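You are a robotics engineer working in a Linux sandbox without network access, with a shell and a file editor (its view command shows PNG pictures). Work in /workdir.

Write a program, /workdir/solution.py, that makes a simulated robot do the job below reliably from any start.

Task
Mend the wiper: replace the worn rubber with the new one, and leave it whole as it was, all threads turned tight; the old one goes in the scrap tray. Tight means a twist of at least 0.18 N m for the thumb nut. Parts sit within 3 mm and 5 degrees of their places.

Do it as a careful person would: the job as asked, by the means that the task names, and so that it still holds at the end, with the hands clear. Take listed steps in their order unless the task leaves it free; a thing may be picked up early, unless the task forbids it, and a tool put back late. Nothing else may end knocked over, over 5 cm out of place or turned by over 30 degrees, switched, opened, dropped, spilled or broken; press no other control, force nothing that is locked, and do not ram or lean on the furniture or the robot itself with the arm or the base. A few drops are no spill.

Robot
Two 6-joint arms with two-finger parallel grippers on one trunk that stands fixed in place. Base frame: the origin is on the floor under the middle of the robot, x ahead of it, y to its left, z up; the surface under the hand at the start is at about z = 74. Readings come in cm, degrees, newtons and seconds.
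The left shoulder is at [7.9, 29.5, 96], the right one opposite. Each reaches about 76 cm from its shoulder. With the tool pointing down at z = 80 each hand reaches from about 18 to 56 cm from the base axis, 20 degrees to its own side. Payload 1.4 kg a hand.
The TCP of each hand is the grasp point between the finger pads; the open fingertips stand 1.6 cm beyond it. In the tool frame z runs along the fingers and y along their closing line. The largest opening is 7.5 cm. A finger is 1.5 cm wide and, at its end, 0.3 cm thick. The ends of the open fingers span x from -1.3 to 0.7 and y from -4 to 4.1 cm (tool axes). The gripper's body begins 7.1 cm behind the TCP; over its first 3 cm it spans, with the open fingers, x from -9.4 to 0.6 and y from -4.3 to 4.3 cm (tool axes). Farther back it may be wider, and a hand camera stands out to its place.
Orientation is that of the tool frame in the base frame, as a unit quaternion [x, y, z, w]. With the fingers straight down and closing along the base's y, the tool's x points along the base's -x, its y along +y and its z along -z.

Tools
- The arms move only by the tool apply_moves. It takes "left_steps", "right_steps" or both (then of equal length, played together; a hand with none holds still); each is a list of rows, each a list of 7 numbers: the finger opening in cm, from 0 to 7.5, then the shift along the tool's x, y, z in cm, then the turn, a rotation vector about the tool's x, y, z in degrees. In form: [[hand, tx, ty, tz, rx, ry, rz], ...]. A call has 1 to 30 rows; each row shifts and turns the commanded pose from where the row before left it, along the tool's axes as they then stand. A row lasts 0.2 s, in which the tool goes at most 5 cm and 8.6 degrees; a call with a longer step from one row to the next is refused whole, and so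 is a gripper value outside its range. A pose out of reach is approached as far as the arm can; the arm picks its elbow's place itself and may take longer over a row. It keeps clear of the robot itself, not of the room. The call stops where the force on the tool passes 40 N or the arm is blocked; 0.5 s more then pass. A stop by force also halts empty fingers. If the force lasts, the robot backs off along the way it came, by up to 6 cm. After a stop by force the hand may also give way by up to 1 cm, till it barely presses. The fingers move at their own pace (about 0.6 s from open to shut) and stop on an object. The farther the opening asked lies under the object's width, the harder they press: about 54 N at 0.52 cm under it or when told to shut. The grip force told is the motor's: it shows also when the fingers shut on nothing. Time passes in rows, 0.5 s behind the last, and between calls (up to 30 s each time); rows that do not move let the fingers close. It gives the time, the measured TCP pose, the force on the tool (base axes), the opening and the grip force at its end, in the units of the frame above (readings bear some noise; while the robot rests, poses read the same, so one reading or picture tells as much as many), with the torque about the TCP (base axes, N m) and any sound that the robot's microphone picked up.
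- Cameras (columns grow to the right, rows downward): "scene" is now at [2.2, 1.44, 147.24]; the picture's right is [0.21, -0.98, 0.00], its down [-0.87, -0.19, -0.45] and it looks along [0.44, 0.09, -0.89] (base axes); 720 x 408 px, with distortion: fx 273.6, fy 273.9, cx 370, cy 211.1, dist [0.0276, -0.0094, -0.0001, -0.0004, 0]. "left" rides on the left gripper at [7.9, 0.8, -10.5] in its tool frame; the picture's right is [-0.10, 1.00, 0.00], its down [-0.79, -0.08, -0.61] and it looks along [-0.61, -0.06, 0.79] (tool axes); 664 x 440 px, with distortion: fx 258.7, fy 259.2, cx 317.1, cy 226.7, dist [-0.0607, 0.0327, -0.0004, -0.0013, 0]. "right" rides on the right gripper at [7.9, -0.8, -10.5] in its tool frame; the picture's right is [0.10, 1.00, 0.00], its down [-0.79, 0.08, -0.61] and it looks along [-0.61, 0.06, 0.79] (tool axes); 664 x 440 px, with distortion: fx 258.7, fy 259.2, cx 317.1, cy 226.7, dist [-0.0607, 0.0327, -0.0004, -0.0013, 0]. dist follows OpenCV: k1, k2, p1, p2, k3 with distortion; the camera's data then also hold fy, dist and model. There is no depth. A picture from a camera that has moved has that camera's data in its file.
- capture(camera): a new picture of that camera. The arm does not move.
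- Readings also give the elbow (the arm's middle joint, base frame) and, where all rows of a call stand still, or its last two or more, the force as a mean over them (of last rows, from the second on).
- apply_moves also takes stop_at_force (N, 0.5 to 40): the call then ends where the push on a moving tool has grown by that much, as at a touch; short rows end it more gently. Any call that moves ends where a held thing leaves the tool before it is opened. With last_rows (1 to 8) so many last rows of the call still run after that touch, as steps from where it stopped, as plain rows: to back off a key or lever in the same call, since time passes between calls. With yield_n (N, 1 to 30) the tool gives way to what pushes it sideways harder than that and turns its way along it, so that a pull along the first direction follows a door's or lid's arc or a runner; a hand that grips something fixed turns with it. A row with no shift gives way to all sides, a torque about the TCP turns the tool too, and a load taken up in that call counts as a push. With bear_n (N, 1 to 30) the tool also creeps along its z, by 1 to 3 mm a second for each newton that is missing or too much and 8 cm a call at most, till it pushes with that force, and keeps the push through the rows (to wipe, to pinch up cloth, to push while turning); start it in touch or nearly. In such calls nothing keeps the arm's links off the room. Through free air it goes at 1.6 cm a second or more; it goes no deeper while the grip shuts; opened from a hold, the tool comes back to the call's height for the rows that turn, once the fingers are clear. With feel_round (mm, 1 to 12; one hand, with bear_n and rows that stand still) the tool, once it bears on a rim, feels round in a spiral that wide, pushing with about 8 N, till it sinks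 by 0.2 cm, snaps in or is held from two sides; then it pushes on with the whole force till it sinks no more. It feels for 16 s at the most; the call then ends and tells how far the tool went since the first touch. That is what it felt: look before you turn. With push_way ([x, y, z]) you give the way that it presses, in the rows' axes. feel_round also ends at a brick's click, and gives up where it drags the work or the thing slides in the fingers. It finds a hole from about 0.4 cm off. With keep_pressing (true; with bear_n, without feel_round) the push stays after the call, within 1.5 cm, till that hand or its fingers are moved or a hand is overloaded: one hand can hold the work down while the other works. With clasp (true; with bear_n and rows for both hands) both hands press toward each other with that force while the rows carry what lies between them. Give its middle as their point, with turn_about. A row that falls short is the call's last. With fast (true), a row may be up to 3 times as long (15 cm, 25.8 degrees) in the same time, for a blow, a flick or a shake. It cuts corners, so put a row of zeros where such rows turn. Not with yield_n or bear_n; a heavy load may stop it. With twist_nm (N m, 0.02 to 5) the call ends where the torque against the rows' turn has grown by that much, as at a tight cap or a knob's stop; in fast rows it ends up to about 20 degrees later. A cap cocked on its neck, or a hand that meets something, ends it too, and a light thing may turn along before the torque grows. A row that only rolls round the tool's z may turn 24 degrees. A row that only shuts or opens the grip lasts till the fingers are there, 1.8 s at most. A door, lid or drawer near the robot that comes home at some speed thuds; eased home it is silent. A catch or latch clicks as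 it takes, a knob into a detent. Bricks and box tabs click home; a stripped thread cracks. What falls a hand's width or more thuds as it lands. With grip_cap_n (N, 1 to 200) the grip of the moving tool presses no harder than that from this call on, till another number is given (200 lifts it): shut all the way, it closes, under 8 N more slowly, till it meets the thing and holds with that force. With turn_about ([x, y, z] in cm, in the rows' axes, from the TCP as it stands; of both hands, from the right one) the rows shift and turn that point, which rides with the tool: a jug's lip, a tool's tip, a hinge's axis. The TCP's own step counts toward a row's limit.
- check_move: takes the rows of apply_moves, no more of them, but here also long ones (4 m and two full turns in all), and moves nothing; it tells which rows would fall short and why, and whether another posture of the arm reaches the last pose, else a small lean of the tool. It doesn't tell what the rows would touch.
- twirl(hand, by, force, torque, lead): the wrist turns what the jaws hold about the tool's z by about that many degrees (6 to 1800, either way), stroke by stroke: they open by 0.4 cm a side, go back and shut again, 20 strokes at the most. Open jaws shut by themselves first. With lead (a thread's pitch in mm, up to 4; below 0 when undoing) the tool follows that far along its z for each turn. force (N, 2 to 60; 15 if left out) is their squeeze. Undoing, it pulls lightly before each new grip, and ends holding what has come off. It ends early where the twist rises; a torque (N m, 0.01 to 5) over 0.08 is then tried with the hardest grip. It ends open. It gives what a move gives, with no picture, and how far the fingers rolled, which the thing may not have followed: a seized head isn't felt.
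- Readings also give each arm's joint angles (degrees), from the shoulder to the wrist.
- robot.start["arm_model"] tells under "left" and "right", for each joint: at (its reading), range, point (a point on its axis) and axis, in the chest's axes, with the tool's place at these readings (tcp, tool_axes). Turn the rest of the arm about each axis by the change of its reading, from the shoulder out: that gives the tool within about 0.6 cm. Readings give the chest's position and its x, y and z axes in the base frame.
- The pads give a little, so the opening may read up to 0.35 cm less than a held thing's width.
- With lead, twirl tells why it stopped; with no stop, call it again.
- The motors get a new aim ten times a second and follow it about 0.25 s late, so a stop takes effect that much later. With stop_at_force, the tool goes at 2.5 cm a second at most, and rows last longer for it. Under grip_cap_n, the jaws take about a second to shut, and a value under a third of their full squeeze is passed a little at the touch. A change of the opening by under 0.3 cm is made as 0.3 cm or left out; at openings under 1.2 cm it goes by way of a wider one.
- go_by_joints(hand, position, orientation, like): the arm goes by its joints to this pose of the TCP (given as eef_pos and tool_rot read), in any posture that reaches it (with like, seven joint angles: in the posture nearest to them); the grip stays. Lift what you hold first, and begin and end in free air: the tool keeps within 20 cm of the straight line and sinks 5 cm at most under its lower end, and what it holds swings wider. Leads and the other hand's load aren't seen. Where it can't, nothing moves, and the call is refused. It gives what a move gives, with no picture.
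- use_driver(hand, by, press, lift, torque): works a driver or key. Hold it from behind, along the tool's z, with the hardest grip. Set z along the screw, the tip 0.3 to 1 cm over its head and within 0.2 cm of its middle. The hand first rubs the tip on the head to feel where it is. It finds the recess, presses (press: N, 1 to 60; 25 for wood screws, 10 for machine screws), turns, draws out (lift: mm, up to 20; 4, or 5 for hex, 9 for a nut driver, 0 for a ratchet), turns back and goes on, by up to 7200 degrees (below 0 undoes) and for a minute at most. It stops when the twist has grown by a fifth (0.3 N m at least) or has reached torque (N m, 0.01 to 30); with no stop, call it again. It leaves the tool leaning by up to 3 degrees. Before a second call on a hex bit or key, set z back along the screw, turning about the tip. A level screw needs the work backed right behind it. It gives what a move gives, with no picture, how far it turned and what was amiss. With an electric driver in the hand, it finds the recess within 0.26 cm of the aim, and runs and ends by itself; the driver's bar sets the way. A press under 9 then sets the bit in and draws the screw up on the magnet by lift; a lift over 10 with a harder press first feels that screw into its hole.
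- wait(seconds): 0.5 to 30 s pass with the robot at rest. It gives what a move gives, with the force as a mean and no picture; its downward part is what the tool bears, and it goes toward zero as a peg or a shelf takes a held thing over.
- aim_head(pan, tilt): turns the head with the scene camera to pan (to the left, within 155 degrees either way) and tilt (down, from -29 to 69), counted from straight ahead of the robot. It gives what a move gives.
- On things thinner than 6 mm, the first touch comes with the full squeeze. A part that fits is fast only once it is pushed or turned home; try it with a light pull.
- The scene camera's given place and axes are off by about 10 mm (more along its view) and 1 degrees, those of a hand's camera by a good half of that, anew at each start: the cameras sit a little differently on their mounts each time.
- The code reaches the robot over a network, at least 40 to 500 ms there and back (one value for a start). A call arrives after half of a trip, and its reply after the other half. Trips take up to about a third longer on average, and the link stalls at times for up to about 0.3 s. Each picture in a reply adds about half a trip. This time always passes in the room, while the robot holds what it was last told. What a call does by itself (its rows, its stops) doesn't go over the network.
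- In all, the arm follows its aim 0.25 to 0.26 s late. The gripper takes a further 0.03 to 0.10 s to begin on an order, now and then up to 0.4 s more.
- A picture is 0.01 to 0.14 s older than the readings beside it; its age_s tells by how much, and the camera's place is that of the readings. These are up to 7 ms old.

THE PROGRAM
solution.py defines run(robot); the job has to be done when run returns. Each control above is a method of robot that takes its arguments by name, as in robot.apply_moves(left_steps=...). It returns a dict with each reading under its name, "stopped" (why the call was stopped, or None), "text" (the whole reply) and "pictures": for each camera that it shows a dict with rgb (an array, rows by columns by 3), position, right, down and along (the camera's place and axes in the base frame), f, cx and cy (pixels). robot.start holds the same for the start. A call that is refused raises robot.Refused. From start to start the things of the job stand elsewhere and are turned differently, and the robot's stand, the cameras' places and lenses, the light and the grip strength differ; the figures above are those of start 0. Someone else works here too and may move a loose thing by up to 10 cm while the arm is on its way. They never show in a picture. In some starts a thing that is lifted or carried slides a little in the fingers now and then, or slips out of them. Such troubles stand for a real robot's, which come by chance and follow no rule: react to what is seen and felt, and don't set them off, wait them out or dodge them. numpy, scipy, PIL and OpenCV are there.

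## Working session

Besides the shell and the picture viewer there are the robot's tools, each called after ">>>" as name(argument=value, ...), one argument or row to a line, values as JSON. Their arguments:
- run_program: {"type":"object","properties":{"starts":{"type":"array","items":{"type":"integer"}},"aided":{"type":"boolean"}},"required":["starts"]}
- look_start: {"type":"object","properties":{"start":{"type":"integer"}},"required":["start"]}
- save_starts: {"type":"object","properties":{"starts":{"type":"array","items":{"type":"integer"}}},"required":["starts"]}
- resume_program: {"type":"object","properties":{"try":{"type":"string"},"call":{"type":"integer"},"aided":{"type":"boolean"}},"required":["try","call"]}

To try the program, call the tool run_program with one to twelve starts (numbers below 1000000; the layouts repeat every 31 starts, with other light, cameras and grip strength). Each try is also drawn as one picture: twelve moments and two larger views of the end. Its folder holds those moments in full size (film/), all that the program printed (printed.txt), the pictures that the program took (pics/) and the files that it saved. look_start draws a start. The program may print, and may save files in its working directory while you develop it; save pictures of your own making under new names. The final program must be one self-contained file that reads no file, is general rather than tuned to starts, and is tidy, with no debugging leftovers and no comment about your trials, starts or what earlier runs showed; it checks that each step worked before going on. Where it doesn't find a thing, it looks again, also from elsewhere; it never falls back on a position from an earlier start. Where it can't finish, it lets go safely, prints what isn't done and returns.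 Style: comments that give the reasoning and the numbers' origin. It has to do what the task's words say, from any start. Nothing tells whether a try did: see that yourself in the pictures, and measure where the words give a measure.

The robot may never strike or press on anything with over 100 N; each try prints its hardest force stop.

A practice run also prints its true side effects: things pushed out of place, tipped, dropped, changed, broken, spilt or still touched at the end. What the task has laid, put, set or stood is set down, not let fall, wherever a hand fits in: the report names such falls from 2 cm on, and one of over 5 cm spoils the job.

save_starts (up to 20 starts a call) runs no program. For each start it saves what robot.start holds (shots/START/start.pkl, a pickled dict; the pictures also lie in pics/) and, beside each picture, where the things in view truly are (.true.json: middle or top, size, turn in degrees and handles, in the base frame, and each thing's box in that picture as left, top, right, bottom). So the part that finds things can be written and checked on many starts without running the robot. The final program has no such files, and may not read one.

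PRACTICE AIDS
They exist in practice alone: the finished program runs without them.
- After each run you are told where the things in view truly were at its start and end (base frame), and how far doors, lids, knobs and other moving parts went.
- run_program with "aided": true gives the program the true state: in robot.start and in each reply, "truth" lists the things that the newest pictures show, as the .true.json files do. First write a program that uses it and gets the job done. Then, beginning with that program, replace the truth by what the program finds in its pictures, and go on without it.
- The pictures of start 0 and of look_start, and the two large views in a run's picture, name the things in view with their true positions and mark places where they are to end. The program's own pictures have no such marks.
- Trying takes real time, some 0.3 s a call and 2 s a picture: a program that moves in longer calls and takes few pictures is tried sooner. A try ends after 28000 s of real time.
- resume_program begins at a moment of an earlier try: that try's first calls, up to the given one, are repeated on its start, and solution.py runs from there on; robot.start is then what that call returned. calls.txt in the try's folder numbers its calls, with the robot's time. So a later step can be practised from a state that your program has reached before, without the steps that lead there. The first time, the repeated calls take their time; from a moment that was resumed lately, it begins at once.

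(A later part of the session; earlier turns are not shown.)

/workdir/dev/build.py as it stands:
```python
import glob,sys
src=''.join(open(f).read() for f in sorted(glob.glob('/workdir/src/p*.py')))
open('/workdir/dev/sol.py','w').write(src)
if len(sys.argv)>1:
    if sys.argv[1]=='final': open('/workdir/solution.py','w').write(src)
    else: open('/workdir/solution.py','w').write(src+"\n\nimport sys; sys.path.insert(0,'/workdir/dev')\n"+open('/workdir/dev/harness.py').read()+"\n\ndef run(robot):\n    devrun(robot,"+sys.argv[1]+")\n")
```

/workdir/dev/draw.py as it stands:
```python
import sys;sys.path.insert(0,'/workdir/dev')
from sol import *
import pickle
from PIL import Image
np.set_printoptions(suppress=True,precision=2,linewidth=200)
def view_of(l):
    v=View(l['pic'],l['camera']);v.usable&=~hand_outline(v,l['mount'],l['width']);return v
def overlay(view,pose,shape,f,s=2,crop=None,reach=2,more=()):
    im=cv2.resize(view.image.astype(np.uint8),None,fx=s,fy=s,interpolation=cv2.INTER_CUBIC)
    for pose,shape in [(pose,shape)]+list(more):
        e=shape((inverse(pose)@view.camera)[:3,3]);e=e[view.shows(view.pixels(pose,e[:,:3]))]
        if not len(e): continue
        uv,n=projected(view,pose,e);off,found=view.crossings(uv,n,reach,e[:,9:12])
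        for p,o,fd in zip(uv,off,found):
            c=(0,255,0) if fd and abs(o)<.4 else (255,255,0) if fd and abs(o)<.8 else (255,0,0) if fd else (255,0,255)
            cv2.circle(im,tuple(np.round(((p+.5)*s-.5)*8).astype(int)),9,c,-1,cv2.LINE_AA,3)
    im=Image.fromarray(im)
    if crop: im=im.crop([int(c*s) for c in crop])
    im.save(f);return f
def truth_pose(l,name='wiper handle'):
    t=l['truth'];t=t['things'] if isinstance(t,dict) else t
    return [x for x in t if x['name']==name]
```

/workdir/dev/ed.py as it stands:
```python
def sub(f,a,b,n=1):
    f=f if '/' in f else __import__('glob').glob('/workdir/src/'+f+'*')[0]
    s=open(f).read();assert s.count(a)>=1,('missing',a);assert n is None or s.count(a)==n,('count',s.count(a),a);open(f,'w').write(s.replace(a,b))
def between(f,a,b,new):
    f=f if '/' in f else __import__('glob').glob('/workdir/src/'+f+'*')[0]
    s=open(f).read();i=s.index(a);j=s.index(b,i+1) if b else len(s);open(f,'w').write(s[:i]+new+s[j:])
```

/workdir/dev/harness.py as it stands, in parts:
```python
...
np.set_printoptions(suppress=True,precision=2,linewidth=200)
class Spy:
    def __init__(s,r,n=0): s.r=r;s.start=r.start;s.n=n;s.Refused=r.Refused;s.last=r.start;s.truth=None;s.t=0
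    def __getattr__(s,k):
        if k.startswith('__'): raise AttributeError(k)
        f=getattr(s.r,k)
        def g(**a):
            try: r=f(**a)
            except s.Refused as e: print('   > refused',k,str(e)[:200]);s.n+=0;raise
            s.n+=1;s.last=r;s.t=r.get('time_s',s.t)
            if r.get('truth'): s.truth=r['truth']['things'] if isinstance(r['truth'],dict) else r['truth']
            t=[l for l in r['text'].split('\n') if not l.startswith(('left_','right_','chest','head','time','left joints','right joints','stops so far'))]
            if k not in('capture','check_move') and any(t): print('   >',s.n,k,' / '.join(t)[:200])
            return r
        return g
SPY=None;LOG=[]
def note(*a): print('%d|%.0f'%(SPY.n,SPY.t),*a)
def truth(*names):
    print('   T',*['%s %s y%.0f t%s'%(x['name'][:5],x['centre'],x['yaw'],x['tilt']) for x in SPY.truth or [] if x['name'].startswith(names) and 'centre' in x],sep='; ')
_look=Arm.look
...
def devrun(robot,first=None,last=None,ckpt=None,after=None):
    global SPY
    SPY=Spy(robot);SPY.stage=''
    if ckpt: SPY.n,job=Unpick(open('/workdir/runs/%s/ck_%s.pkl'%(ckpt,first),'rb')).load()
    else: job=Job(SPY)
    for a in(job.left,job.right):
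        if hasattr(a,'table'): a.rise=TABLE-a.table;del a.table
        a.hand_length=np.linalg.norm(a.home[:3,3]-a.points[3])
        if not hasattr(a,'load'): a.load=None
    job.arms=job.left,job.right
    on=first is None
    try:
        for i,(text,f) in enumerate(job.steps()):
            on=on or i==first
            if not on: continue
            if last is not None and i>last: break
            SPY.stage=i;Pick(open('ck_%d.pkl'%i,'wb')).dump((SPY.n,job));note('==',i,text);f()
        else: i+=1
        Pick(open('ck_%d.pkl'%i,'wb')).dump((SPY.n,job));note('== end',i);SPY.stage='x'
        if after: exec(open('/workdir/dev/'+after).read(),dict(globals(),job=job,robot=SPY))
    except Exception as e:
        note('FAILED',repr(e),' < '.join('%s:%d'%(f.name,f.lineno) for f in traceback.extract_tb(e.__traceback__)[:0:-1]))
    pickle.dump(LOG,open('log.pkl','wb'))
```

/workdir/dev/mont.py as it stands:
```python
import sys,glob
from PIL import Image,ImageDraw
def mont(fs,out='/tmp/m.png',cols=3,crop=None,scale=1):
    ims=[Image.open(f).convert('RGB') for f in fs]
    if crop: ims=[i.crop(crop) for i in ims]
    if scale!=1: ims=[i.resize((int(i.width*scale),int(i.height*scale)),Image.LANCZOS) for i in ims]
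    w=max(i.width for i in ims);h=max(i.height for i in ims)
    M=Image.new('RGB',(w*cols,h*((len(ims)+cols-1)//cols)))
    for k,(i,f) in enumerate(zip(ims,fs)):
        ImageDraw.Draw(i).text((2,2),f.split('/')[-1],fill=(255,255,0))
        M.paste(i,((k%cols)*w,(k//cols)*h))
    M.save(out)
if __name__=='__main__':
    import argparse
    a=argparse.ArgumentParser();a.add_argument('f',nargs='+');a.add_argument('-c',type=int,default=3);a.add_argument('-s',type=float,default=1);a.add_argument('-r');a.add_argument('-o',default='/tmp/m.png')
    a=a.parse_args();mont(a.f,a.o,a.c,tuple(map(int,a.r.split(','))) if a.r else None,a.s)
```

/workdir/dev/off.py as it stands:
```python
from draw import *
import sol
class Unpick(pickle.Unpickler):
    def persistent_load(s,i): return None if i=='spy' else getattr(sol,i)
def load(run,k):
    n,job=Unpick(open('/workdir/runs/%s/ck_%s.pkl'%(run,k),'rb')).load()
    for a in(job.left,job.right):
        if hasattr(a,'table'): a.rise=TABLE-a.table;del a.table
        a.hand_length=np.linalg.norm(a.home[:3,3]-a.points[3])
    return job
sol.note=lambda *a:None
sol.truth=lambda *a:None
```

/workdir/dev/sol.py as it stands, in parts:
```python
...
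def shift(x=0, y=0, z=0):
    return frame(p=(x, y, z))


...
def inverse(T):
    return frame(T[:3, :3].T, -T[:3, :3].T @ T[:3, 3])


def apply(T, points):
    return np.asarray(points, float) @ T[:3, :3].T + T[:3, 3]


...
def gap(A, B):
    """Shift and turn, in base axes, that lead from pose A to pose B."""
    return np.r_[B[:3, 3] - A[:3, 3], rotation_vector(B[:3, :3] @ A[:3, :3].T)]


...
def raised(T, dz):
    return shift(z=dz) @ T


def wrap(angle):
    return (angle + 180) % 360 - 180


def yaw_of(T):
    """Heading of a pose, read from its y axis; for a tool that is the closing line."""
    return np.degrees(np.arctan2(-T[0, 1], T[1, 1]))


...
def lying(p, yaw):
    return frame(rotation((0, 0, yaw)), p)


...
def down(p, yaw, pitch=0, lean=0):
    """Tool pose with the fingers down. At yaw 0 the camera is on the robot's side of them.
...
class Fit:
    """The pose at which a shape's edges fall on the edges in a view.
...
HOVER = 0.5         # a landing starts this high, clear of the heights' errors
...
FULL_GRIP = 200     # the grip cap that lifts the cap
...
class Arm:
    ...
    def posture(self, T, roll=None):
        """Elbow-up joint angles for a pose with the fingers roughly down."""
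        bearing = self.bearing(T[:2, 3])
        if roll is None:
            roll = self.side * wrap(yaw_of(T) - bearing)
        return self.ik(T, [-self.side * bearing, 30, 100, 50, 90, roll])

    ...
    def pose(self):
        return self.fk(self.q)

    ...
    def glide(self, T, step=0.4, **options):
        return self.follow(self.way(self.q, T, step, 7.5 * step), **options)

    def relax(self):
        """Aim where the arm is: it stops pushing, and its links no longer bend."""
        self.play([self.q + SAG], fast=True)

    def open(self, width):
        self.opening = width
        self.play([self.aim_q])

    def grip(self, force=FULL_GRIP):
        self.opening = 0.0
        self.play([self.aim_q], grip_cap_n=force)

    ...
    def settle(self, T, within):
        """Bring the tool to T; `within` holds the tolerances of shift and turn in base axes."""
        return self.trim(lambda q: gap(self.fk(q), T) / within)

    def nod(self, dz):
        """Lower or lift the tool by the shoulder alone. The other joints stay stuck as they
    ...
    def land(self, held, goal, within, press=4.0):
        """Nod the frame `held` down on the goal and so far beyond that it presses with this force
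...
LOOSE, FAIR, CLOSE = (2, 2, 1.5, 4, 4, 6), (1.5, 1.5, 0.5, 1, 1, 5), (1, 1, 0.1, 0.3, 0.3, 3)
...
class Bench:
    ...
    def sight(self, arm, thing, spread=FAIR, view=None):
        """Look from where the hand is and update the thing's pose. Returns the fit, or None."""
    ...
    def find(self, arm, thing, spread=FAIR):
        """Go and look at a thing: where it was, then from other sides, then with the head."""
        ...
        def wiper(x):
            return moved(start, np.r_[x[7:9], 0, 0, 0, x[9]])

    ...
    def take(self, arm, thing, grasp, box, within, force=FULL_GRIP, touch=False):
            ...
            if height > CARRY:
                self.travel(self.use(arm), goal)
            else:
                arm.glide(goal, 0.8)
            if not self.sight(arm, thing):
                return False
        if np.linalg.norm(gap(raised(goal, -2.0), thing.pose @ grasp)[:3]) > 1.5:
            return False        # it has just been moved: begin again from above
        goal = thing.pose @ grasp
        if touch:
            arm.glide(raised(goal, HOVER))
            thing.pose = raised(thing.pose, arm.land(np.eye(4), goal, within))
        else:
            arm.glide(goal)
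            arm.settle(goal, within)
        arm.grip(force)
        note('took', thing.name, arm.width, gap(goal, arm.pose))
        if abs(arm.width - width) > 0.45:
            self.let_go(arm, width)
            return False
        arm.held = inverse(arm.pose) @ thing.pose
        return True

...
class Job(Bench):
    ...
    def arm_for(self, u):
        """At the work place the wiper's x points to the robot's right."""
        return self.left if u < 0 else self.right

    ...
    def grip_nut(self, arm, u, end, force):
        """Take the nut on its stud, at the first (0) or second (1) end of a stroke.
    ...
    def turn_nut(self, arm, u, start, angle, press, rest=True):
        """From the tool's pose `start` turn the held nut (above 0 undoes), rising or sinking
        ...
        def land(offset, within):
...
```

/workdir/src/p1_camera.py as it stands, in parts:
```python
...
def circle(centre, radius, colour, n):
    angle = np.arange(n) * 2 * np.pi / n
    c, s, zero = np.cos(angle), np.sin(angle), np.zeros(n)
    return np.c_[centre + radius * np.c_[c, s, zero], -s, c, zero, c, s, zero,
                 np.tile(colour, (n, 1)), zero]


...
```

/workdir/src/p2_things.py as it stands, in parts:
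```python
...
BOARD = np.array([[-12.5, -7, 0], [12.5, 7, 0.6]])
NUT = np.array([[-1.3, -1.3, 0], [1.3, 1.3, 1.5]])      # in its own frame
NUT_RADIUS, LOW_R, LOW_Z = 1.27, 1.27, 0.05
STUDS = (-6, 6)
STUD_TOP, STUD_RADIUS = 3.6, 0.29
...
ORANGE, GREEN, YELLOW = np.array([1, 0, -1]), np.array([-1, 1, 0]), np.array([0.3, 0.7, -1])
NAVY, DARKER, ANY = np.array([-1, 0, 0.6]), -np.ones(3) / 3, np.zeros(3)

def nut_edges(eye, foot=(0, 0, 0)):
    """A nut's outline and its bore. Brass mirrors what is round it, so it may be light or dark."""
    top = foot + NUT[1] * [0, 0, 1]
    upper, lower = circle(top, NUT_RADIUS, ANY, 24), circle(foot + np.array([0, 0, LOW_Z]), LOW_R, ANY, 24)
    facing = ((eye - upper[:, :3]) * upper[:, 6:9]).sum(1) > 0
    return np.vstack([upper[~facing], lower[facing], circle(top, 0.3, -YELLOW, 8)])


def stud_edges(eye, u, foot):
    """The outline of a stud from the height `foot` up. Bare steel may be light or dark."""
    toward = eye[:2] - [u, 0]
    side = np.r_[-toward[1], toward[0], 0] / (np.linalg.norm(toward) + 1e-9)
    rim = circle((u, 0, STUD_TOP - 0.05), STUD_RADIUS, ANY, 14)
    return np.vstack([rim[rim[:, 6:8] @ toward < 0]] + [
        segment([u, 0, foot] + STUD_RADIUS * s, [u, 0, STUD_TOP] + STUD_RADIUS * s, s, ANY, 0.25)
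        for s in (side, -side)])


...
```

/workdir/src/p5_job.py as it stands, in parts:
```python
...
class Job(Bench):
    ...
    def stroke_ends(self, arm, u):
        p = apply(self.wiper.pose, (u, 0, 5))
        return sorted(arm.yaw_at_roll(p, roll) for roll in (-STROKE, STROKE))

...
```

View /tmp/m.png

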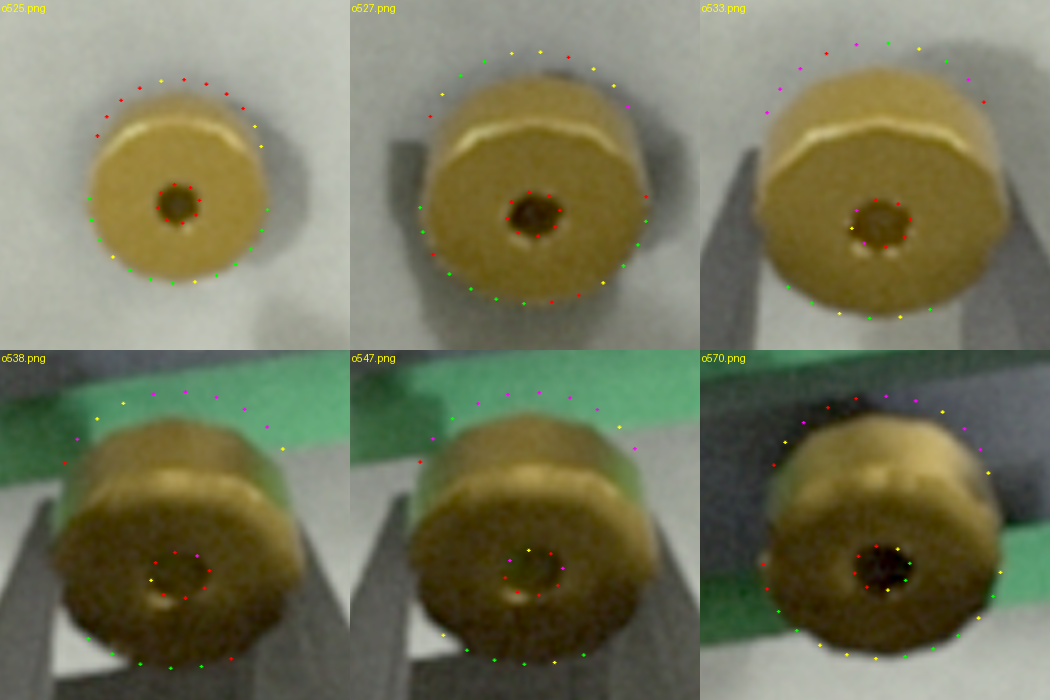

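```bash
cd /workdir/dev && python3 - <<'EOF'
from off import *
import sol
S=[]
L=pickle.load(open('/workdir/runs/045_start29/log.pkl','rb'))
for l in L:
    if l['n'] in (523,525,527,533,538,547,570):
        v=view_of(l);tool=l['camera']@inverse(l['mount'])
        g=lying((tool@[0.5*(l['n']<560),0,1.6+(l['n']==570)*.5,1])[:3],0) if l['n']>530 else lying((29.,-17.15,74),0)
        S.append((l['n'],v,g,tool))
for r,lr,lz in((1.27,1.27,.45),(1.27,1.27,.55),(1.25,1.25,.45),(1.25,1.25,.55),(1.25,1.2,.45),(1.25,1.2,.35),(1.23,1.23,.5)):
    sol.NUT_RADIUS,sol.LOW_R,sol.LOW_Z=r,lr,lz
    print(r,lr,lz,end='')
    for n,v,g,tool in S:
        f=max((Fit(v,nut_edges,g@shift(a,b),(1,1,.5,.3,.3,1)) for a in(-.3,0,.3) for b in(-.3,0,.3)),key=lambda f:f.merit);print('  %.2f'%f.share,'%.2f'%(f.pose[2,3]-74) if n<530 else (inverse(tool)@f.pose)[[0,2],3],end='')
    print()
EOF
ls ../runs/045_start29/film; python3 mont.py ../runs/045_start29/pics/584*.png ../runs/045_start29/pics/570*.png -r 0,130,200,300 -s 3
```

```text
1.27 1.27 0.45  0.88 -0.14  0.97 -0.27  0.97 -0.09  0.96 [0.55 1.94]  0.87 [0.59 1.9 ]  0.87 [0.57 1.92]  0.97 [-0.   2.3]
1.27 1.27 0.55  0.88 -0.08  1.00 -0.19  0.91 -0.02  1.00 [0.67 1.79]  0.83 [0.7  1.78]  0.87 [0.69 1.78]  1.00 [0.13 2.15]
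1.25 1.25 0.45  0.88 0.01  0.97 -0.13  0.91 0.04  0.96 [0.62 1.83]  0.83 [0.67 1.79]  0.87 [0.64 1.82]  0.97 [0.09 2.18]
1.25 1.25 0.55  0.88 0.06  1.00 -0.04  0.91 0.12  0.96 [0.74 1.69]  0.83 [0.78 1.66]  0.87 [0.77 1.68]  0.97 [0.22 2.02]
1.25 1.2 0.45  0.88 0.13  0.84 0.01  0.88 0.14  0.96 [0.75 1.68]  0.83 [0.79 1.65]  0.87 [0.78 1.66]  0.91 [0.23 2.02]
1.25 1.2 0.35  0.91 0.04  0.94 -0.05  0.84 0.01  0.96 [0.64 1.82]  0.75 [0.68 1.77]  0.75 [0.66 1.8 ]  0.94 [0.09 2.18]
1.23 1.23 0.5  0.84 0.15  0.97 0.07  0.88 0.07  0.96 [0.76 1.65]  0.83 [0.8  1.62]  0.87 [0.78 1.64]  0.97 [0.25 1.98]
00_601s.png
01_634s.png
02_669s.png
03_705s.png
04_742s.png
05_783s.png
06_783s.png
07_825s.png
08_871s.png
09_917s.png
10_968s.png
11_985s.pngTraceback (most recent call last):
  File "/workdir/dev/mont.py", line 16, in <module>
    a=a.parse_args();mont(a.f,a.o,a.c,tuple(map(int,a.r.split(','))) if a.r else None,a.s)
                     ~~~~^^^^^^^^^^^^^^^^^^^^^^^^^^^^^^^^^^^^^^^^^^^^^^^^^^^^^^^^^^^^^^^^^
  File "/workdir/dev/mont.py", line 4, in mont
    ims=[Image.open(f).convert('RGB') for f in fs]
         ~~~~~~~~~~^^^
    fp = builtins.open(filename, "rb")
FileNotFoundError: [Errno 2] No such file or directory: '../runs/045_start29/pics/584*.png'
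```

View /workdir/runs/045_start29/film.png

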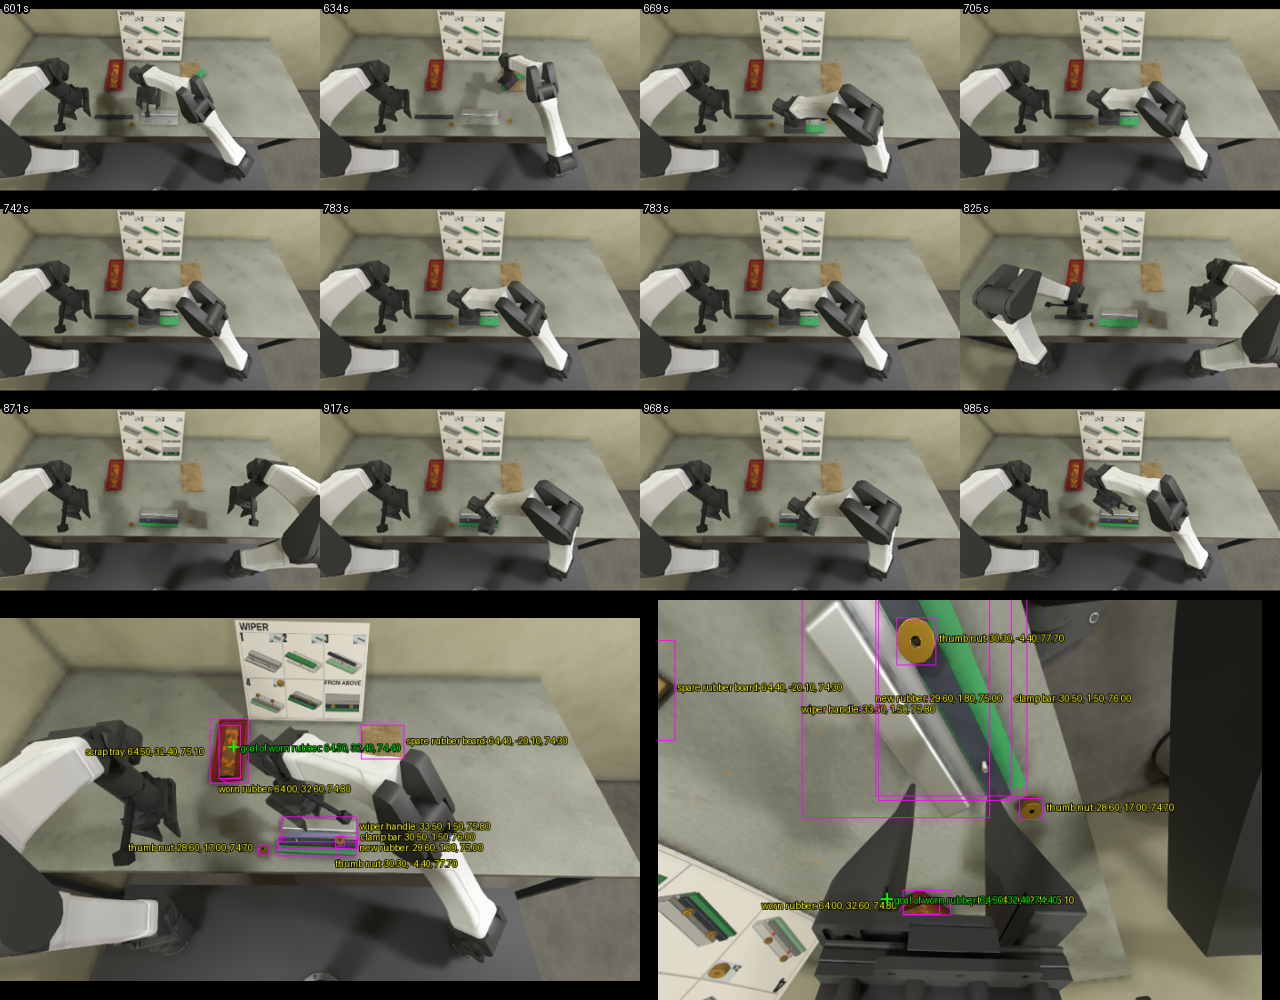

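```bash
cd /workdir && python3 - <<'EOF'
import sys;sys.path.insert(0,'/workdir/dev')
from ed import *
between('p2','def nut_edges','def stud_edges','''def nut_edges(eye, foot=np.zeros(3)):
    """The outline of a nut's head, and its bore. Brass mirrors, so it may be light or dark."""
    lower, upper = (circle(foot + [0, 0, z], NUT[1, 0], ANY, 24) for z in NUT_HEAD)
    facing = ((eye - upper[:, :3]) * upper[:, 6:9]).sum(1) > 0
    return np.vstack([upper[~facing], lower[facing], circle(foot + [0, 0, NUT[1, 2]], 0.3, -YELLOW, 8)])


''')
sub('p2','NUT_RADIUS, LOW_R, LOW_Z = 1.27, 1.27, 0.05\n','NUT_HEAD = (0.53, 1.5)                                  # under its head it is narrower\n')
sub('p2','NUT = np.array([[-1.3, -1.3, 0], [1.3, 1.3, 1.5]])      #','NUT = np.array([[-1.25, -1.25, 0], [1.25, 1.25, 1.5]])  #')
between('p4','''        goal = thing.pose @ grasp
        if touch:''','''        arm.grip(force)
        note('took\'''','''        goal = thing.pose @ grasp
        arm.glide(raised(goal, HOVER * touch))
        if not touch:
            arm.settle(goal, within)
        elif not self.touch_down(arm, thing, grasp, within):
            self.let_go(arm, width)
            return False
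''')
sub('p4','''    def let_go(self, arm, width):''','''    def touch_down(self, arm, thing, grasp, within):
        """Land the open fingertips beside the thing. That tells its height, and with the height
        known one picture tells its place; if that is off, land anew."""
        for _ in range(3):
            thing.pose = raised(thing.pose, arm.land(np.eye(4), thing.pose @ grasp, within))
            if not self.sight(arm, thing, CLOSE):
                return False
            note('touch', gap(arm.pose, thing.pose @ grasp))
            if (np.abs(gap(arm.pose, thing.pose @ grasp)[:2]) < 0.1 + np.array(within[:2])).all():
                return True
            arm.nod(HOVER)
        return False

    def let_go(self, arm, width):''')
sub('p4',"arm.width, gap(goal, arm.pose))","arm.width, gap(thing.pose @ grasp, arm.pose))")
EOF
python3 dev/build.py "first=8,last=8,ckpt='044_start29'"
```

```text
(no output)
```

>>> resume_program(
  try="044_start29",
  call=518,
  aided=true,
)

```text
start 29: the program ran to its end; ended at 1067 s after 122 calls; force stops 0; side effects: none; picture: runs/046_start29/film.png
truly, at the start (base frame, cm): wiper handle middle [52.6, 10.2, 75.8], turned -114.0 degrees; new rubber middle [60.9, -21.1, 75.0], turned -47.0 degrees; clamp bar middle [49.9, 11.4, 76.0], turned -114.0 degrees; thumb nut middle [52.3, 16.9, 77.2], turned -114.0 degrees; thumb nut middle [47.5, 5.9, 77.2], turned -114.0 degrees; worn rubber middle [49.0, 11.8, 75.0], turned -114.0 degrees; scrap top [64.4, 32.4, 74.4], turned -86.0 degrees; spare rubber board middle [64.4, -20.0, 74.3], turned -90.0 degrees; scrap tray middle [64.4, 32.4, 75.1], turned -86.0 degrees
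truly, at the end (base frame, cm): wiper handle middle [33.5, 1.5, 75.8], turned -92.0 degrees; new rubber middle [29.7, 1.8, 75.0], turned -92.0 degrees; clamp bar middle [30.5, 1.6, 76.0], turned -92.0 degrees; thumb nut middle [28.6, 17.0, 74.7], turned 126.0 degrees; thumb nut middle [30.3, -4.4, 77.2], turned 158.0 degrees; worn rubber middle [64.0, 32.6, 74.8], turned 4.0 degrees; scrap top [64.5, 32.4, 74.4], turned -86.0 degrees; spare rubber board middle [64.4, -20.1, 74.3], turned -90.0 degrees; scrap tray middle [64.5, 32.4, 75.1], turned -86.0 degrees
32 [0.17 0.06 0.02 0.03 0.14 0.08]
535|891 load thumb nut [ 0.08 -0.01 -0.07  0.18  1.24 -0.  ] 0.95 21
540|899 load thumb nut [ 0.04  0.01 -0.05  0.09 -0.23  0.  ] 0.68 15
540|899 sight wiper [ 0.24 -0.03  0.04  0.13  0.01 -0.09] 0.93 167
   T; wiper [33.6, 1.6, 75.8] y-92 t0; thumb [28.6, 17.0, 74.7] y126 t0; thumb [28.8, -4.0, 79.3] y-129 t1
544|906 peck [0.7 0. ] -0.08 3 [ 0.08 -0.03 -0.08  0.4   0.08 -1.17]
549|910 load thumb nut [ 0.02 -0.01 -0.04  0.11 -0.18  0.  ] 0.91 20
549|910 sight wiper [-0.03 -0.04  0.06  0.09 -0.   -0.06] 0.95 167
   T; wiper [33.6, 1.6, 75.8] y-92 t0; thumb [28.6, 17.0, 74.7] y126 t0; thumb [29.2, -4.0, 79.4] y-129 t1
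554|918 peck [0. 0.] -0.51 4 [ 0.08  0.1  -0.51  1.19 -0.22  2.65]
558|928 sight wiper [-0.04  0.05  0.04  0.08  0.02  0.35] 0.87 157
562|938 stroke 0.02 left 5.05
566|944 sight wiper [-0.02  0.07  0.02  0.06  0.03  0.  ] 0.87 156
568|951 stroke 0.06 left 4.43
572|957 sight wiper [ 0.13 -0.11  0.04  0.12  0.03 -0.34] 0.87 155
575|965 stroke 0.04 left 3.81
579|971 sight wiper [-0.05  0.01  0.04  0.13  0.02  0.02] 0.89 159
582|980 stroke 0.04 left 3.18
586|986 sight wiper [-0.02 -0.01  0.02  0.05  0.02  0.08] 0.87 156
588|993 stroke 0.06 left 2.56
592|999 sight wiper [-0.01 -0.02  0.05  0.1   0.03 -0.01] 0.84 151
594|1006 stroke 0.05 left 1.94
598|1012 sight wiper [ 0.03 -0.04  0.05  0.09  0.01 -0.07] 0.85 151
603|1023 stroke 0.02 left 1.31
607|1029 sight wiper [ 0.01 -0.04  0.03  0.07  0.02  0.03] 0.88 158
609|1031 twist 0.05 most 1060 w 2.32
610|1032 twist 0.05 most 1040 w 2.32
611|1033 twist 0.05 most 1020 w 2.32
612|1034 twist 0.10 most 1000 w 2.32
613|1036 twist 0.09 most 981 w 2.32
614|1037 twist 0.06 most 962 w 2.32
615|1038 twist 0.06 most 942 w 2.32
616|1039 twist 0.07 most 922 w 2.32
617|1040 twist 0.07 most 902 w 2.32
618|1041 twist 0.11 most 882 w 2.32
619|1042 twist 0.03 most 864 w 2.32
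620|1043 twist 0.08 most 856 w 2.32
624|1049 sight wiper [-0.02  0.05  0.03  0.1   0.01 -0.05] 0.86 154
627|1052 twist 0.06 most 836 w 2.32
628|1054 twist 0.04 most 816 w 2.32
629|1054 twist 0.07 most 796 w 2.32
630|1056 twist 0.09 most 776 w 2.32
631|1057 twist 0.06 most 756 w 2.32
632|1058 twist 0.05 most 736 w 2.32
633|1059 twist 0.09 most 716 w 2.32
634|1060 twist 0.15 most 697 w 2.32
635|1061 twist 0.08 most 681 w 2.32
636|1062 twist 0.14 most 661 w 2.32
637|1063 twist 0.37 most 644 w 2.32
   T; wiper [33.5, 1.5, 75.8] y-92 t0; thumb [28.6, 17.0, 74.7] y126 t0; thumb [30.3, -4.4, 77.2] y158 t0
640|1066 == end 9
```

```bash
cd /workdir/dev && python3 - <<'EOF'
from off import *
job=load('046_start29',9)
for arm,u in((job.right,6),(job.left,-6)):
    p=apply(job.wiper.pose,(u,0,5));e=job.stroke_ends(arm,u);print(arm.name,e,arm.offsets,arm.limits[5])
    for y in e: print(arm.posture(down(p,y)))
EOF
grep -n "STROKE =" ../src/*.py; grep -n "turn_nut" ../src/p5_job.py
```

```text
right [np.float64(-61.65513892100388), np.float64(162.79587257789777)] [ 0.    0.74  0.33  4.58  1.39 -2.16] [-118.  118.]
[ 41.19  25.44 118.84  30.08  88.61 105.  ]
[  55.64   24.91  119.7    29.75   88.61 -105.  ]
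left [np.float64(-156.9818721910324), np.float64(68.1756370191003)] [-0.    1.11 -0.38 -1.82  0.02  0.46] [-118.  118.]
[  52.43   22.86  124.19   34.03   89.97 -105.  ]
[ 37.27  22.73 124.4   33.96  89.97 105.  ]
../src/p5_job.py:7:STROKE = 105        # a stroke rolls from -105 to 105; the last joint ends at 118
164:    def turn_nut(self, arm, u, start, angle, press, rest=True):
180:            self.turn_nut(arm, u, start, stroke, 12 if seated else 2)
191:                pose = self.turn_nut(arm, u, pose, -step, 12, rest=False)
331:                self.turn_nut(arm, u, start, first - last, 3)
337:                self.turn_nut(arm, u, self.grip_nut(arm, u, 1, 25), first - last, 4, rest=False)
```

```bash
cd /workdir && python3 - <<'EOF'
import sys;sys.path.insert(0,'/workdir/dev')
from ed import *
h='/workdir/dev/harness.py'
sub(h,"class Spy:","NOTES=open('notes.txt','w');NOTES.close()\ndef say(*a,**k):\n    with open('notes.txt','a') as f: print(*a,**k,file=f)\nclass Spy:")
sub(h,"print('   > refused'","say('   > refused'")
sub(h,"print('   >',s.n","say('   >',s.n")
sub(h,"def note(*a): print(","def note(*a): say(")
sub(h,"    print('   T',","    say('   T',")
sub(h,"        note('FAILED',repr(e),","        print('FAILED',SPY.stage,repr(e));note('FAILED',repr(e),")
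EOF
python3 dev/build.py "first=9,ckpt='046_start29'"
```

```text
(no output)
```

>>> resume_program(
  try="046_start29",
  call=640,
  aided=true,
)

```text
start 29: the program ran to its end; ended at 1342 s after 166 calls; force stops 0; side effects: none; picture: runs/047_start29/film.png
truly, at the start (base frame, cm): wiper handle middle [52.6, 10.2, 75.8], turned -114.0 degrees; new rubber middle [60.9, -21.1, 75.0], turned -47.0 degrees; clamp bar middle [49.9, 11.4, 76.0], turned -114.0 degrees; thumb nut middle [52.3, 16.9, 77.2], turned -114.0 degrees; thumb nut middle [47.5, 5.9, 77.2], turned -114.0 degrees; worn rubber middle [49.0, 11.8, 75.0], turned -114.0 degrees; scrap top [64.4, 32.4, 74.4], turned -86.0 degrees; spare rubber board middle [64.4, -20.0, 74.3], turned -90.0 degrees; scrap tray middle [64.4, 32.4, 75.1], turned -86.0 degrees
truly, at the end (base frame, cm): wiper handle middle [54.0, 10.3, 75.8], turned -112.0 degrees; new rubber middle [50.5, 11.8, 75.0], turned -112.0 degrees; clamp bar middle [51.2, 11.4, 76.0], turned -112.0 degrees; thumb nut middle [53.5, 17.0, 77.2], turned 100.0 degrees; thumb nut middle [49.0, 5.9, 77.2], turned 116.0 degrees; worn rubber middle [64.0, 32.6, 74.8], turned 4.0 degrees; scrap top [64.5, 32.4, 74.4], turned -86.0 degrees; spare rubber board middle [64.4, -20.1, 74.3], turned -90.0 degrees; scrap tray middle [64.5, 32.4, 75.1], turned -86.0 degrees
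```

```bash
cd /workdir; grep -v "twist 0.[01]\|sight wiper.* 0.[89]" runs/047_start29/notes.txt | cut -c1-170
```

```text
640|0 == 9 screw on the left nut
645|1076 sight thumb nut [ 0.35  0.07 -0.04 -0.06 -0.35 -0.  ] 0.84 27
647|1077 sight thumb nut [-0.16  0.05  0.25  0.01  0.01 -0.  ] 0.91 29
649|1080 sight thumb nut [-0.1  -0.    0.13 -0.04  0.   -0.  ] 0.94 30
654|1086 sight thumb nut [-0.03  0.03 -0.    0.04 -0.01 -0.  ] 0.97 31
654|1086 touch [-0.11  0.11 -0.    0.06  0.02 -0.06]
655|1088 took thumb nut 2.32 [ 0.12 -0.14  0.   -0.1  -0.02  0.05]
657|1090 load thumb nut [ 0.03 -0.05 -0.01  0.21 -0.07  0.  ] 0.95 20
662|1096 load thumb nut [-0.01  0.01  0.02 -0.01 -0.12 -0.  ] 0.95 20
   T; wiper [33.5, 1.5, 75.8] y-92 t0; thumb [31.4, 8.8, 79.4] y-134 t2; thumb [30.3, -4.4, 77.2] y158 t0
666|1104 peck [0.7 0. ] -0.01 3 [-0.    0.02 -0.01  0.81  0.33  1.69]
671|1108 load thumb nut [-0.   -0.    0.01  0.02 -0.04  0.  ] 0.95 20
   T; wiper [33.5, 1.5, 75.8] y-92 t0; thumb [31.3, 9.0, 79.4] y-133 t2; thumb [30.3, -4.4, 77.2] y158 t0
675|1115 peck [0. 0.] -0.46 3 [-0.01  0.09 -0.46  1.23  0.46  2.61]
682|1133 stroke 0.05 left 5.05
688|1146 stroke 0.06 left 4.43
695|1161 stroke 0.09 left 3.81
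701|1174 stroke 0.05 left 3.19
707|1187 stroke 0.06 left 2.56
713|1201 stroke 0.08 left 1.94
720|1215 stroke 0.05 left 1.32
760|1264 twist 0.31 most 636 w 2.32
761|1264 twist 0.49 most 631 w 2.32
   T; wiper [33.2, 1.4, 75.8] y-92 t0; thumb [30.4, 7.5, 77.2] y142 t0; thumb [30.0, -4.5, 77.2] y158 t0
764|1268 == 10 make sure that both nuts are tight
774|1286 twist 0.25 most 340 w 2.46
775|1286 twist 0.40 most 330 w 2.46
788|1307 twist 0.29 most 340 w 2.32
789|1308 twist 0.41 most 332 w 2.32
792|1312 == 11 put the wiper back in its place
792|1312 slide right [   6.8     5.65    2.79 -173.87    0.     46.59]
797|1322 sight wiper [-0.08  0.02  0.04 -0.17  0.49  0.05] 0.77 103
799|1326 took wiper 4.16 [-0.01 -0.03  0.21 -0.05  0.08  0.24]
805|1338 sight wiper [-0.06 -0.   -0.06 -0.11 -0.22  0.51] 1.00 214
805|1338 slid [ 0.91  0.38  0.37  0.12  0.22 -1.96]
   T; wiper [54.0, 10.3, 75.8] y-112 t0; new r [50.5, 11.8, 75.0] y-112 t0; spare [64.4, -20.1, 74.3] y-90 t0; scrap [64.5, 32.4, 75.1] y-86 t0
806|1342 == end 12
```

```bash
cd /workdir && cat > dev/a3.py <<'EOF'
def nutyaw(u):
    robot.capture(camera=arm.name);t=robot.truth;w=[x for x in t if x['name']=='wiper handle'][0]
    n=min([x for x in t if x['name']=='thumb nut'],key=lambda x:abs(x['centre'][1]+u))
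    return (n['yaw']-w['yaw'])%360,w['yaw'],n['centre'][2]
for u in (6,-6):
    arm=job.arm_for(u);job.find(arm,job.wiper)
    say('before',nutyaw(u));pose=job.grip_nut(arm,u,1,FULL_GRIP);say('gripped',arm.width,nutyaw(u),'%.2f'%arm.twist);y0=yaw_of(arm.pose);a=0
    for step in [-4]*13+[6]*16+[-6]*14:
        job.wiper.nuts[u]=0;pose=job.turn_nut(arm,u,pose,step,12,rest=False);a+=step
        say(a,'%.1f'%wrap(yaw_of(arm.pose)-y0),'M %.2f'%arm.twist,arm.width,*nutyaw(u))
    job.let_go(arm,3);say('after',nutyaw(u))
    break
EOF
python3 dev/build.py "first=10,last=9,ckpt='047_start29',after='a3.py'"
```

```text
(no output)
```

>>> resume_program(
  try="047_start29",
  call=764,
  aided=true,
)

```text
start 29: the program ran to its end; ended at 1308 s after 56 calls; force stops 0; side effects: sq nut1 is still touched; picture: runs/048_start29/film.png
truly, at the start (base frame, cm): wiper handle middle [52.6, 10.2, 75.8], turned -114.0 degrees; new rubber middle [60.9, -21.1, 75.0], turned -47.0 degrees; clamp bar middle [49.9, 11.4, 76.0], turned -114.0 degrees; thumb nut middle [52.3, 16.9, 77.2], turned -114.0 degrees; thumb nut middle [47.5, 5.9, 77.2], turned -114.0 degrees; worn rubber middle [49.0, 11.8, 75.0], turned -114.0 degrees; scrap top [64.4, 32.4, 74.4], turned -86.0 degrees; spare rubber board middle [64.4, -20.0, 74.3], turned -90.0 degrees; scrap tray middle [64.4, 32.4, 75.1], turned -86.0 degrees
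truly, at the end (base frame, cm): wiper handle middle [31.8, 1.4, 75.8], turned -82.0 degrees; new rubber middle [28.0, 1.0, 75.0], turned -82.0 degrees; clamp bar middle [28.8, 0.9, 76.0], turned -82.0 degrees; thumb nut middle [28.1, 7.0, 77.2], turned 152.0 degrees; thumb nut middle [29.7, -4.9, 77.2], turned -169.0 degrees; worn rubber middle [64.0, 32.6, 74.8], turned 4.0 degrees; scrap top [64.5, 32.4, 74.4], turned -86.0 degrees; spare rubber board middle [64.4, -20.1, 74.3], turned -90.0 degrees; scrap tray middle [64.5, 32.4, 75.1], turned -86.0 degrees
FAILED x Stuck('the right arm cannot reach that far')
```

```bash
cd /workdir; grep -v "sight" runs/048_start29/notes.txt | cut -c1-170 | paste - - 
```

```text
764|0 == end 10	before (250.0, -92.0, 77.2)
gripped 2.46 (250.0, -92.0, 77.2) -0.04	-4 -2.0 M 0.08 2.46 248.0 -92.0 77.2
-8 -6.5 M 0.07 2.46 244.0 -92.0 77.2	-12 -9.6 M 0.15 2.46 240.0 -92.0 77.2
-16 -13.5 M 0.25 2.46 237.0 -92.0 77.2	-20 -17.2 M 0.32 2.46 233.0 -92.0 77.2
-24 -21.1 M 0.37 2.46 229.0 -92.0 77.2	-28 -24.7 M 0.39 2.46 225.0 -92.0 77.2
-32 -28.2 M 0.51 2.46 222.0 -92.0 77.2	-36 -32.0 M 0.43 2.48 222.0 -92.0 77.2
-40 -36.5 M 0.31 2.48 222.0 -92.0 77.2	-44 -40.9 M 0.18 2.46 222.0 -92.0 77.2
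-48 -45.6 M 0.10 2.44 222.0 -92.0 77.2	-52 -50.0 M 0.04 2.38 222.0 -92.0 77.2
-46 -48.4 M -0.46 2.36 222.0 -90.0 77.2	-40 -43.6 M -0.60 2.36 223.0 -86.0 77.2
-34 -37.5 M -0.51 2.36 225.0 -82.0 77.2	-28 -32.1 M -0.52 2.36 230.0 -82.0 77.2
-22 -25.4 M -0.37 2.36 237.0 -82.0 77.2	-16 -18.8 M -0.33 2.36 244.0 -82.0 77.2
-10 -11.0 M -0.12 2.34 254.0 -82.0 77.2	-4 -5.6 M -0.10 2.32 260.0 -82.0 77.2
2 0.3 M -0.11 2.32 266.0 -82.0 77.2	8 6.5 M -0.08 2.32 273.0 -82.0 77.2
820|1307 FAILED Stuck('the right arm cannot reach that far') play:784 < ease:826 < follow:852 < turn_nut:1469 < <module>:9	
```

```bash
cd /workdir && cat > dev/a3.py <<'EOF'
def nutyaw(u):
    robot.capture(camera=arm.name);t=robot.truth;w=[x for x in t if x['name']=='wiper handle'][0]
    n=min([x for x in t if x['name']=='thumb nut'],key=lambda x:abs(x['centre'][1]+u))
    return (n['yaw']-w['yaw'])%360,w['yaw']
u=6;arm=job.arm_for(u);job.find(arm,job.wiper);ends=job.stroke_ends(arm,u)
for at,steps in((0,[-3]*5+[5]*6),(100,[-4]*8+[5]*6),(185,[-4]*8)):
    job.stroke_ends=lambda arm,u:(ends[0],ends[1]-at)
    job.wiper.nuts[u]=0;pose=job.grip_nut(arm,u,1,FULL_GRIP);say('gripped',at,arm.width,nutyaw(u),'%.2f'%arm.twist);y0=yaw_of(arm.pose);a=0
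    for step in steps:
        job.wiper.nuts[u]=0;pose=job.turn_nut(arm,u,pose,step,12,rest=False);a+=step;f=robot.last['right_force'];lag=(arm.aim_q-arm.q)
        say(a,'%.1f'%wrap(yaw_of(arm.pose)-y0),'M %.2f'%arm.twist,*nutyaw(u),'Ft',arm.pose[:3,:3].T@f,'lag',lag)
    arm.relax()
job.let_go(arm,3);say('after',nutyaw(u))
EOF
python3 dev/build.py "first=9,last=8,ckpt='046_start29',after='a3.py'"
```

```text
(no output)
```

>>> resume_program(
  try="046_start29",
  call=640,
  aided=true,
)

```text
start 29: the program ran to its end; ended at 1090 s after 29 calls; force stops 0; side effects: sq nut1 is still touched; picture: runs/049_start29/film.png
truly, at the start (base frame, cm): wiper handle middle [52.6, 10.2, 75.8], turned -114.0 degrees; new rubber middle [60.9, -21.1, 75.0], turned -47.0 degrees; clamp bar middle [49.9, 11.4, 76.0], turned -114.0 degrees; thumb nut middle [52.3, 16.9, 77.2], turned -114.0 degrees; thumb nut middle [47.5, 5.9, 77.2], turned -114.0 degrees; worn rubber middle [49.0, 11.8, 75.0], turned -114.0 degrees; scrap top [64.4, 32.4, 74.4], turned -86.0 degrees; spare rubber board middle [64.4, -20.0, 74.3], turned -90.0 degrees; scrap tray middle [64.4, 32.4, 75.1], turned -86.0 degrees
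truly, at the end (base frame, cm): wiper handle middle [33.5, 1.5, 75.8], turned -92.0 degrees; new rubber middle [29.7, 1.8, 75.0], turned -92.0 degrees; clamp bar middle [30.5, 1.6, 76.0], turned -92.0 degrees; thumb nut middle [28.6, 17.0, 74.7], turned 126.0 degrees; thumb nut middle [30.3, -4.4, 77.2], turned 168.0 degrees; worn rubber middle [64.0, 32.6, 74.8], turned 4.0 degrees; scrap top [64.5, 32.4, 74.4], turned -86.0 degrees; spare rubber board middle [64.4, -20.1, 74.3], turned -90.0 degrees; scrap tray middle [64.5, 32.4, 75.1], turned -86.0 degrees
FAILED x Stuck('the right arm cannot reach that far')
```

```bash
cd /workdir; grep -v "sight" runs/049_start29/notes.txt | cut -c1-170 
```

```text
640|0 == end 9
gripped 0 2.46 (250.0, -92.0) 0.07
-3 -0.6 M 0.14 249.0 -92.0 Ft [ -0.72   0.84 -12.39] lag [ 0.26  3.76  1.34 -0.03 -1.72  2.32]
-6 -3.9 M 0.17 246.0 -92.0 Ft [ -1.05   2.2  -10.96] lag [ 0.1   3.5   0.9   0.73 -1.79  2.14]
-9 -5.4 M 0.41 246.0 -92.0 Ft [ 0.23  2.84 -7.49] lag [ 0.23  2.53  0.4  -0.48 -1.91  3.49]
-12 -9.9 M 0.18 241.0 -92.0 Ft [ -2.53   3.61 -12.93] lag [-0.2   3.5   0.74  0.68 -1.8   2.25]
-15 -11.4 M 0.43 241.0 -92.0 Ft [ 1.09  2.14 -7.3 ] lag [ 0.24  2.51  0.32 -0.71 -1.95  3.49]
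-10 -11.1 M -0.29 241.0 -92.0 Ft [ -0.26  -2.93 -10.18] lag [-0.26  1.23  1.95  0.19 -1.9  -2.15]
-5 -6.4 M -0.31 245.0 -92.0 Ft [ 0.23 -3.55 -8.39] lag [-0.03  1.17  2.13  1.71 -1.82 -2.68]
0 -0.9 M -0.25 250.0 -92.0 Ft [-0.42 -2.78 -8.88] lag [-0.37  1.23  1.99  0.68 -1.89 -2.15]
5 4.7 M -0.14 255.0 -92.0 Ft [-0.17 -3.3  -7.98] lag [-0.42  1.37  1.76  2.48 -1.69 -1.59]
10 8.9 M -0.23 260.0 -92.0 Ft [-1.05 -3.92 -8.48] lag [-0.5   1.14  2.14  2.35 -1.56 -2.39]
669|1089 FAILED Stuck('the right arm cannot reach that far') play:784 < ease:826 < follow:852 < turn_nut:1469 < <module>:10
```

```bash
cd /workdir && cat > dev/a3.py <<'EOF'
def nutyaw(u):
    robot.capture(camera=arm.name);t=robot.truth;w=[x for x in t if x['name']=='wiper handle'][0]
    n=min([x for x in t if x['name']=='thumb nut'],key=lambda x:abs(x['centre'][1]+u))
    return (n['yaw']-w['yaw'])%360,w['yaw']
u=6;arm=job.arm_for(u);job.find(arm,job.wiper);ends=job.stroke_ends(arm,u)
job.stroke_ends=lambda arm,u:(ends[0],ends[1]-45)
job.wiper.nuts[u]=0;pose=job.grip_nut(arm,u,1,FULL_GRIP);say('gripped',arm.width,nutyaw(u),'%.2f'%arm.twist,robot.last.get('right_finger_force'));y0=yaw_of(arm.pose);a=0
for step in [-5]*26:
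    job.wiper.nuts[u]=0;pose=job.turn_nut(arm,u,pose,step,16,rest=False);a+=step;f=robot.last['right_finger_force']
    say(a,'%.1f'%wrap(yaw_of(arm.pose)-y0),'M %.2f'%arm.twist,arm.width,f,*nutyaw(u))
job.let_go(arm,3);say('after',nutyaw(u))
EOF
python3 dev/build.py "first=9,last=8,ckpt='046_start29',after='a3.py'"; python3 - <<'EOF'
import pickle
s=pickle.load(open('/workdir/shots/0/start.pkl','rb'));print([k for k in s])
EOF
```

```text
['stopped', 'text', 'time_s', 'left_eef_pos', 'left_tool_rot', 'left_force', 'left_moment', 'left_gripper_width', 'left_finger_force', 'left_joint angles', 'left_elbow', 'right_eef_pos', 'right_tool_rot', 'right_force', 'right_moment', 'right_gripper_width', 'right_finger_force', 'right_joint angles', 'right_elbow', 'chest position', 'chest axes', 'head pan, tilt', 'pictures', 'arm_model']
```

>>> resume_program(
  try="046_start29",
  call=640,
  aided=true,
)

```text
start 29: the program ran to its end; ended at 1109 s after 65 calls; force stops 0; side effects: none; picture: runs/050_start29/film.png
truly, at the start (base frame, cm): wiper handle middle [52.6, 10.2, 75.8], turned -114.0 degrees; new rubber middle [60.9, -21.1, 75.0], turned -47.0 degrees; clamp bar middle [49.9, 11.4, 76.0], turned -114.0 degrees; thumb nut middle [52.3, 16.9, 77.2], turned -114.0 degrees; thumb nut middle [47.5, 5.9, 77.2], turned -114.0 degrees; worn rubber middle [49.0, 11.8, 75.0], turned -114.0 degrees; scrap top [64.4, 32.4, 74.4], turned -86.0 degrees; spare rubber board middle [64.4, -20.0, 74.3], turned -90.0 degrees; scrap tray middle [64.4, 32.4, 75.1], turned -86.0 degrees
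truly, at the end (base frame, cm): wiper handle middle [36.8, -3.9, 75.8], turned -144.0 degrees; new rubber middle [34.7, -0.7, 75.0], turned -144.0 degrees; clamp bar middle [35.0, -1.5, 76.0], turned -144.0 degrees; thumb nut middle [28.6, 17.0, 74.7], turned 126.0 degrees; thumb nut middle [30.2, -5.0, 77.2], turned 63.0 degrees; worn rubber middle [64.0, 32.6, 74.8], turned 4.0 degrees; scrap top [64.5, 32.4, 74.4], turned -86.0 degrees; spare rubber board middle [64.4, -20.1, 74.3], turned -90.0 degrees; scrap tray middle [64.5, 32.4, 75.1], turned -86.0 degrees
```

```bash
cd /workdir; grep -v "sight" runs/050_start29/notes.txt | cut -c1-170 | paste - -
```

```text
640|0 == end 9	gripped 2.46 (250.0, -92.0) 0.01 None
-5 -2.6 M 0.08 2.46 53.3 247.0 -92.0	-10 -7.8 M 0.07 2.46 52.4 242.0 -92.0
-15 -11.7 M 0.21 2.46 52.8 238.0 -92.0	-20 -17.2 M 0.15 2.46 53.0 233.0 -92.0
-25 -21.8 M 0.23 2.46 52.6 229.0 -92.0	-30 -26.4 M 0.35 2.46 52.5 224.0 -92.0
-35 -31.1 M 0.35 2.46 52.9 221.0 -92.0	-40 -35.6 M 0.37 2.48 53.4 219.0 -92.0
-45 -41.5 M 0.27 2.46 52.9 219.0 -92.0	-50 -47.3 M 0.16 2.44 52.1 219.0 -92.0
-55 -53.3 M -0.01 2.36 52.4 219.0 -92.0	-60 -57.7 M 0.13 2.32 52.9 219.0 -92.0
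-65 -60.2 M 0.43 2.3 52.7 219.0 -93.0	-70 -65.9 M 0.55 2.3 53.1 219.0 -98.0
-75 -70.6 M 0.56 2.3 52.9 218.0 -102.0	-80 -75.4 M 0.53 2.3 52.8 217.0 -106.0
-85 -80.0 M 0.54 2.32 52.8 216.0 -109.0	-90 -84.6 M 0.65 2.32 53.4 213.0 -110.0
-95 -90.0 M 0.68 2.32 53.2 213.0 -115.0	-100 -94.9 M 0.71 2.32 53.2 212.0 -119.0
-105 -99.8 M 0.61 2.32 53.3 211.0 -123.0	-110 -104.8 M 0.69 2.32 53.1 210.0 -127.0
-115 -109.6 M 0.66 2.32 53.4 209.0 -131.0	-120 -114.9 M 0.64 2.32 52.8 209.0 -136.0
-125 -120.0 M 0.70 2.32 53.5 208.0 -140.0	-130 -124.6 M 0.69 2.32 53.3 208.0 -144.0
after (207.0, -144.0)	
```

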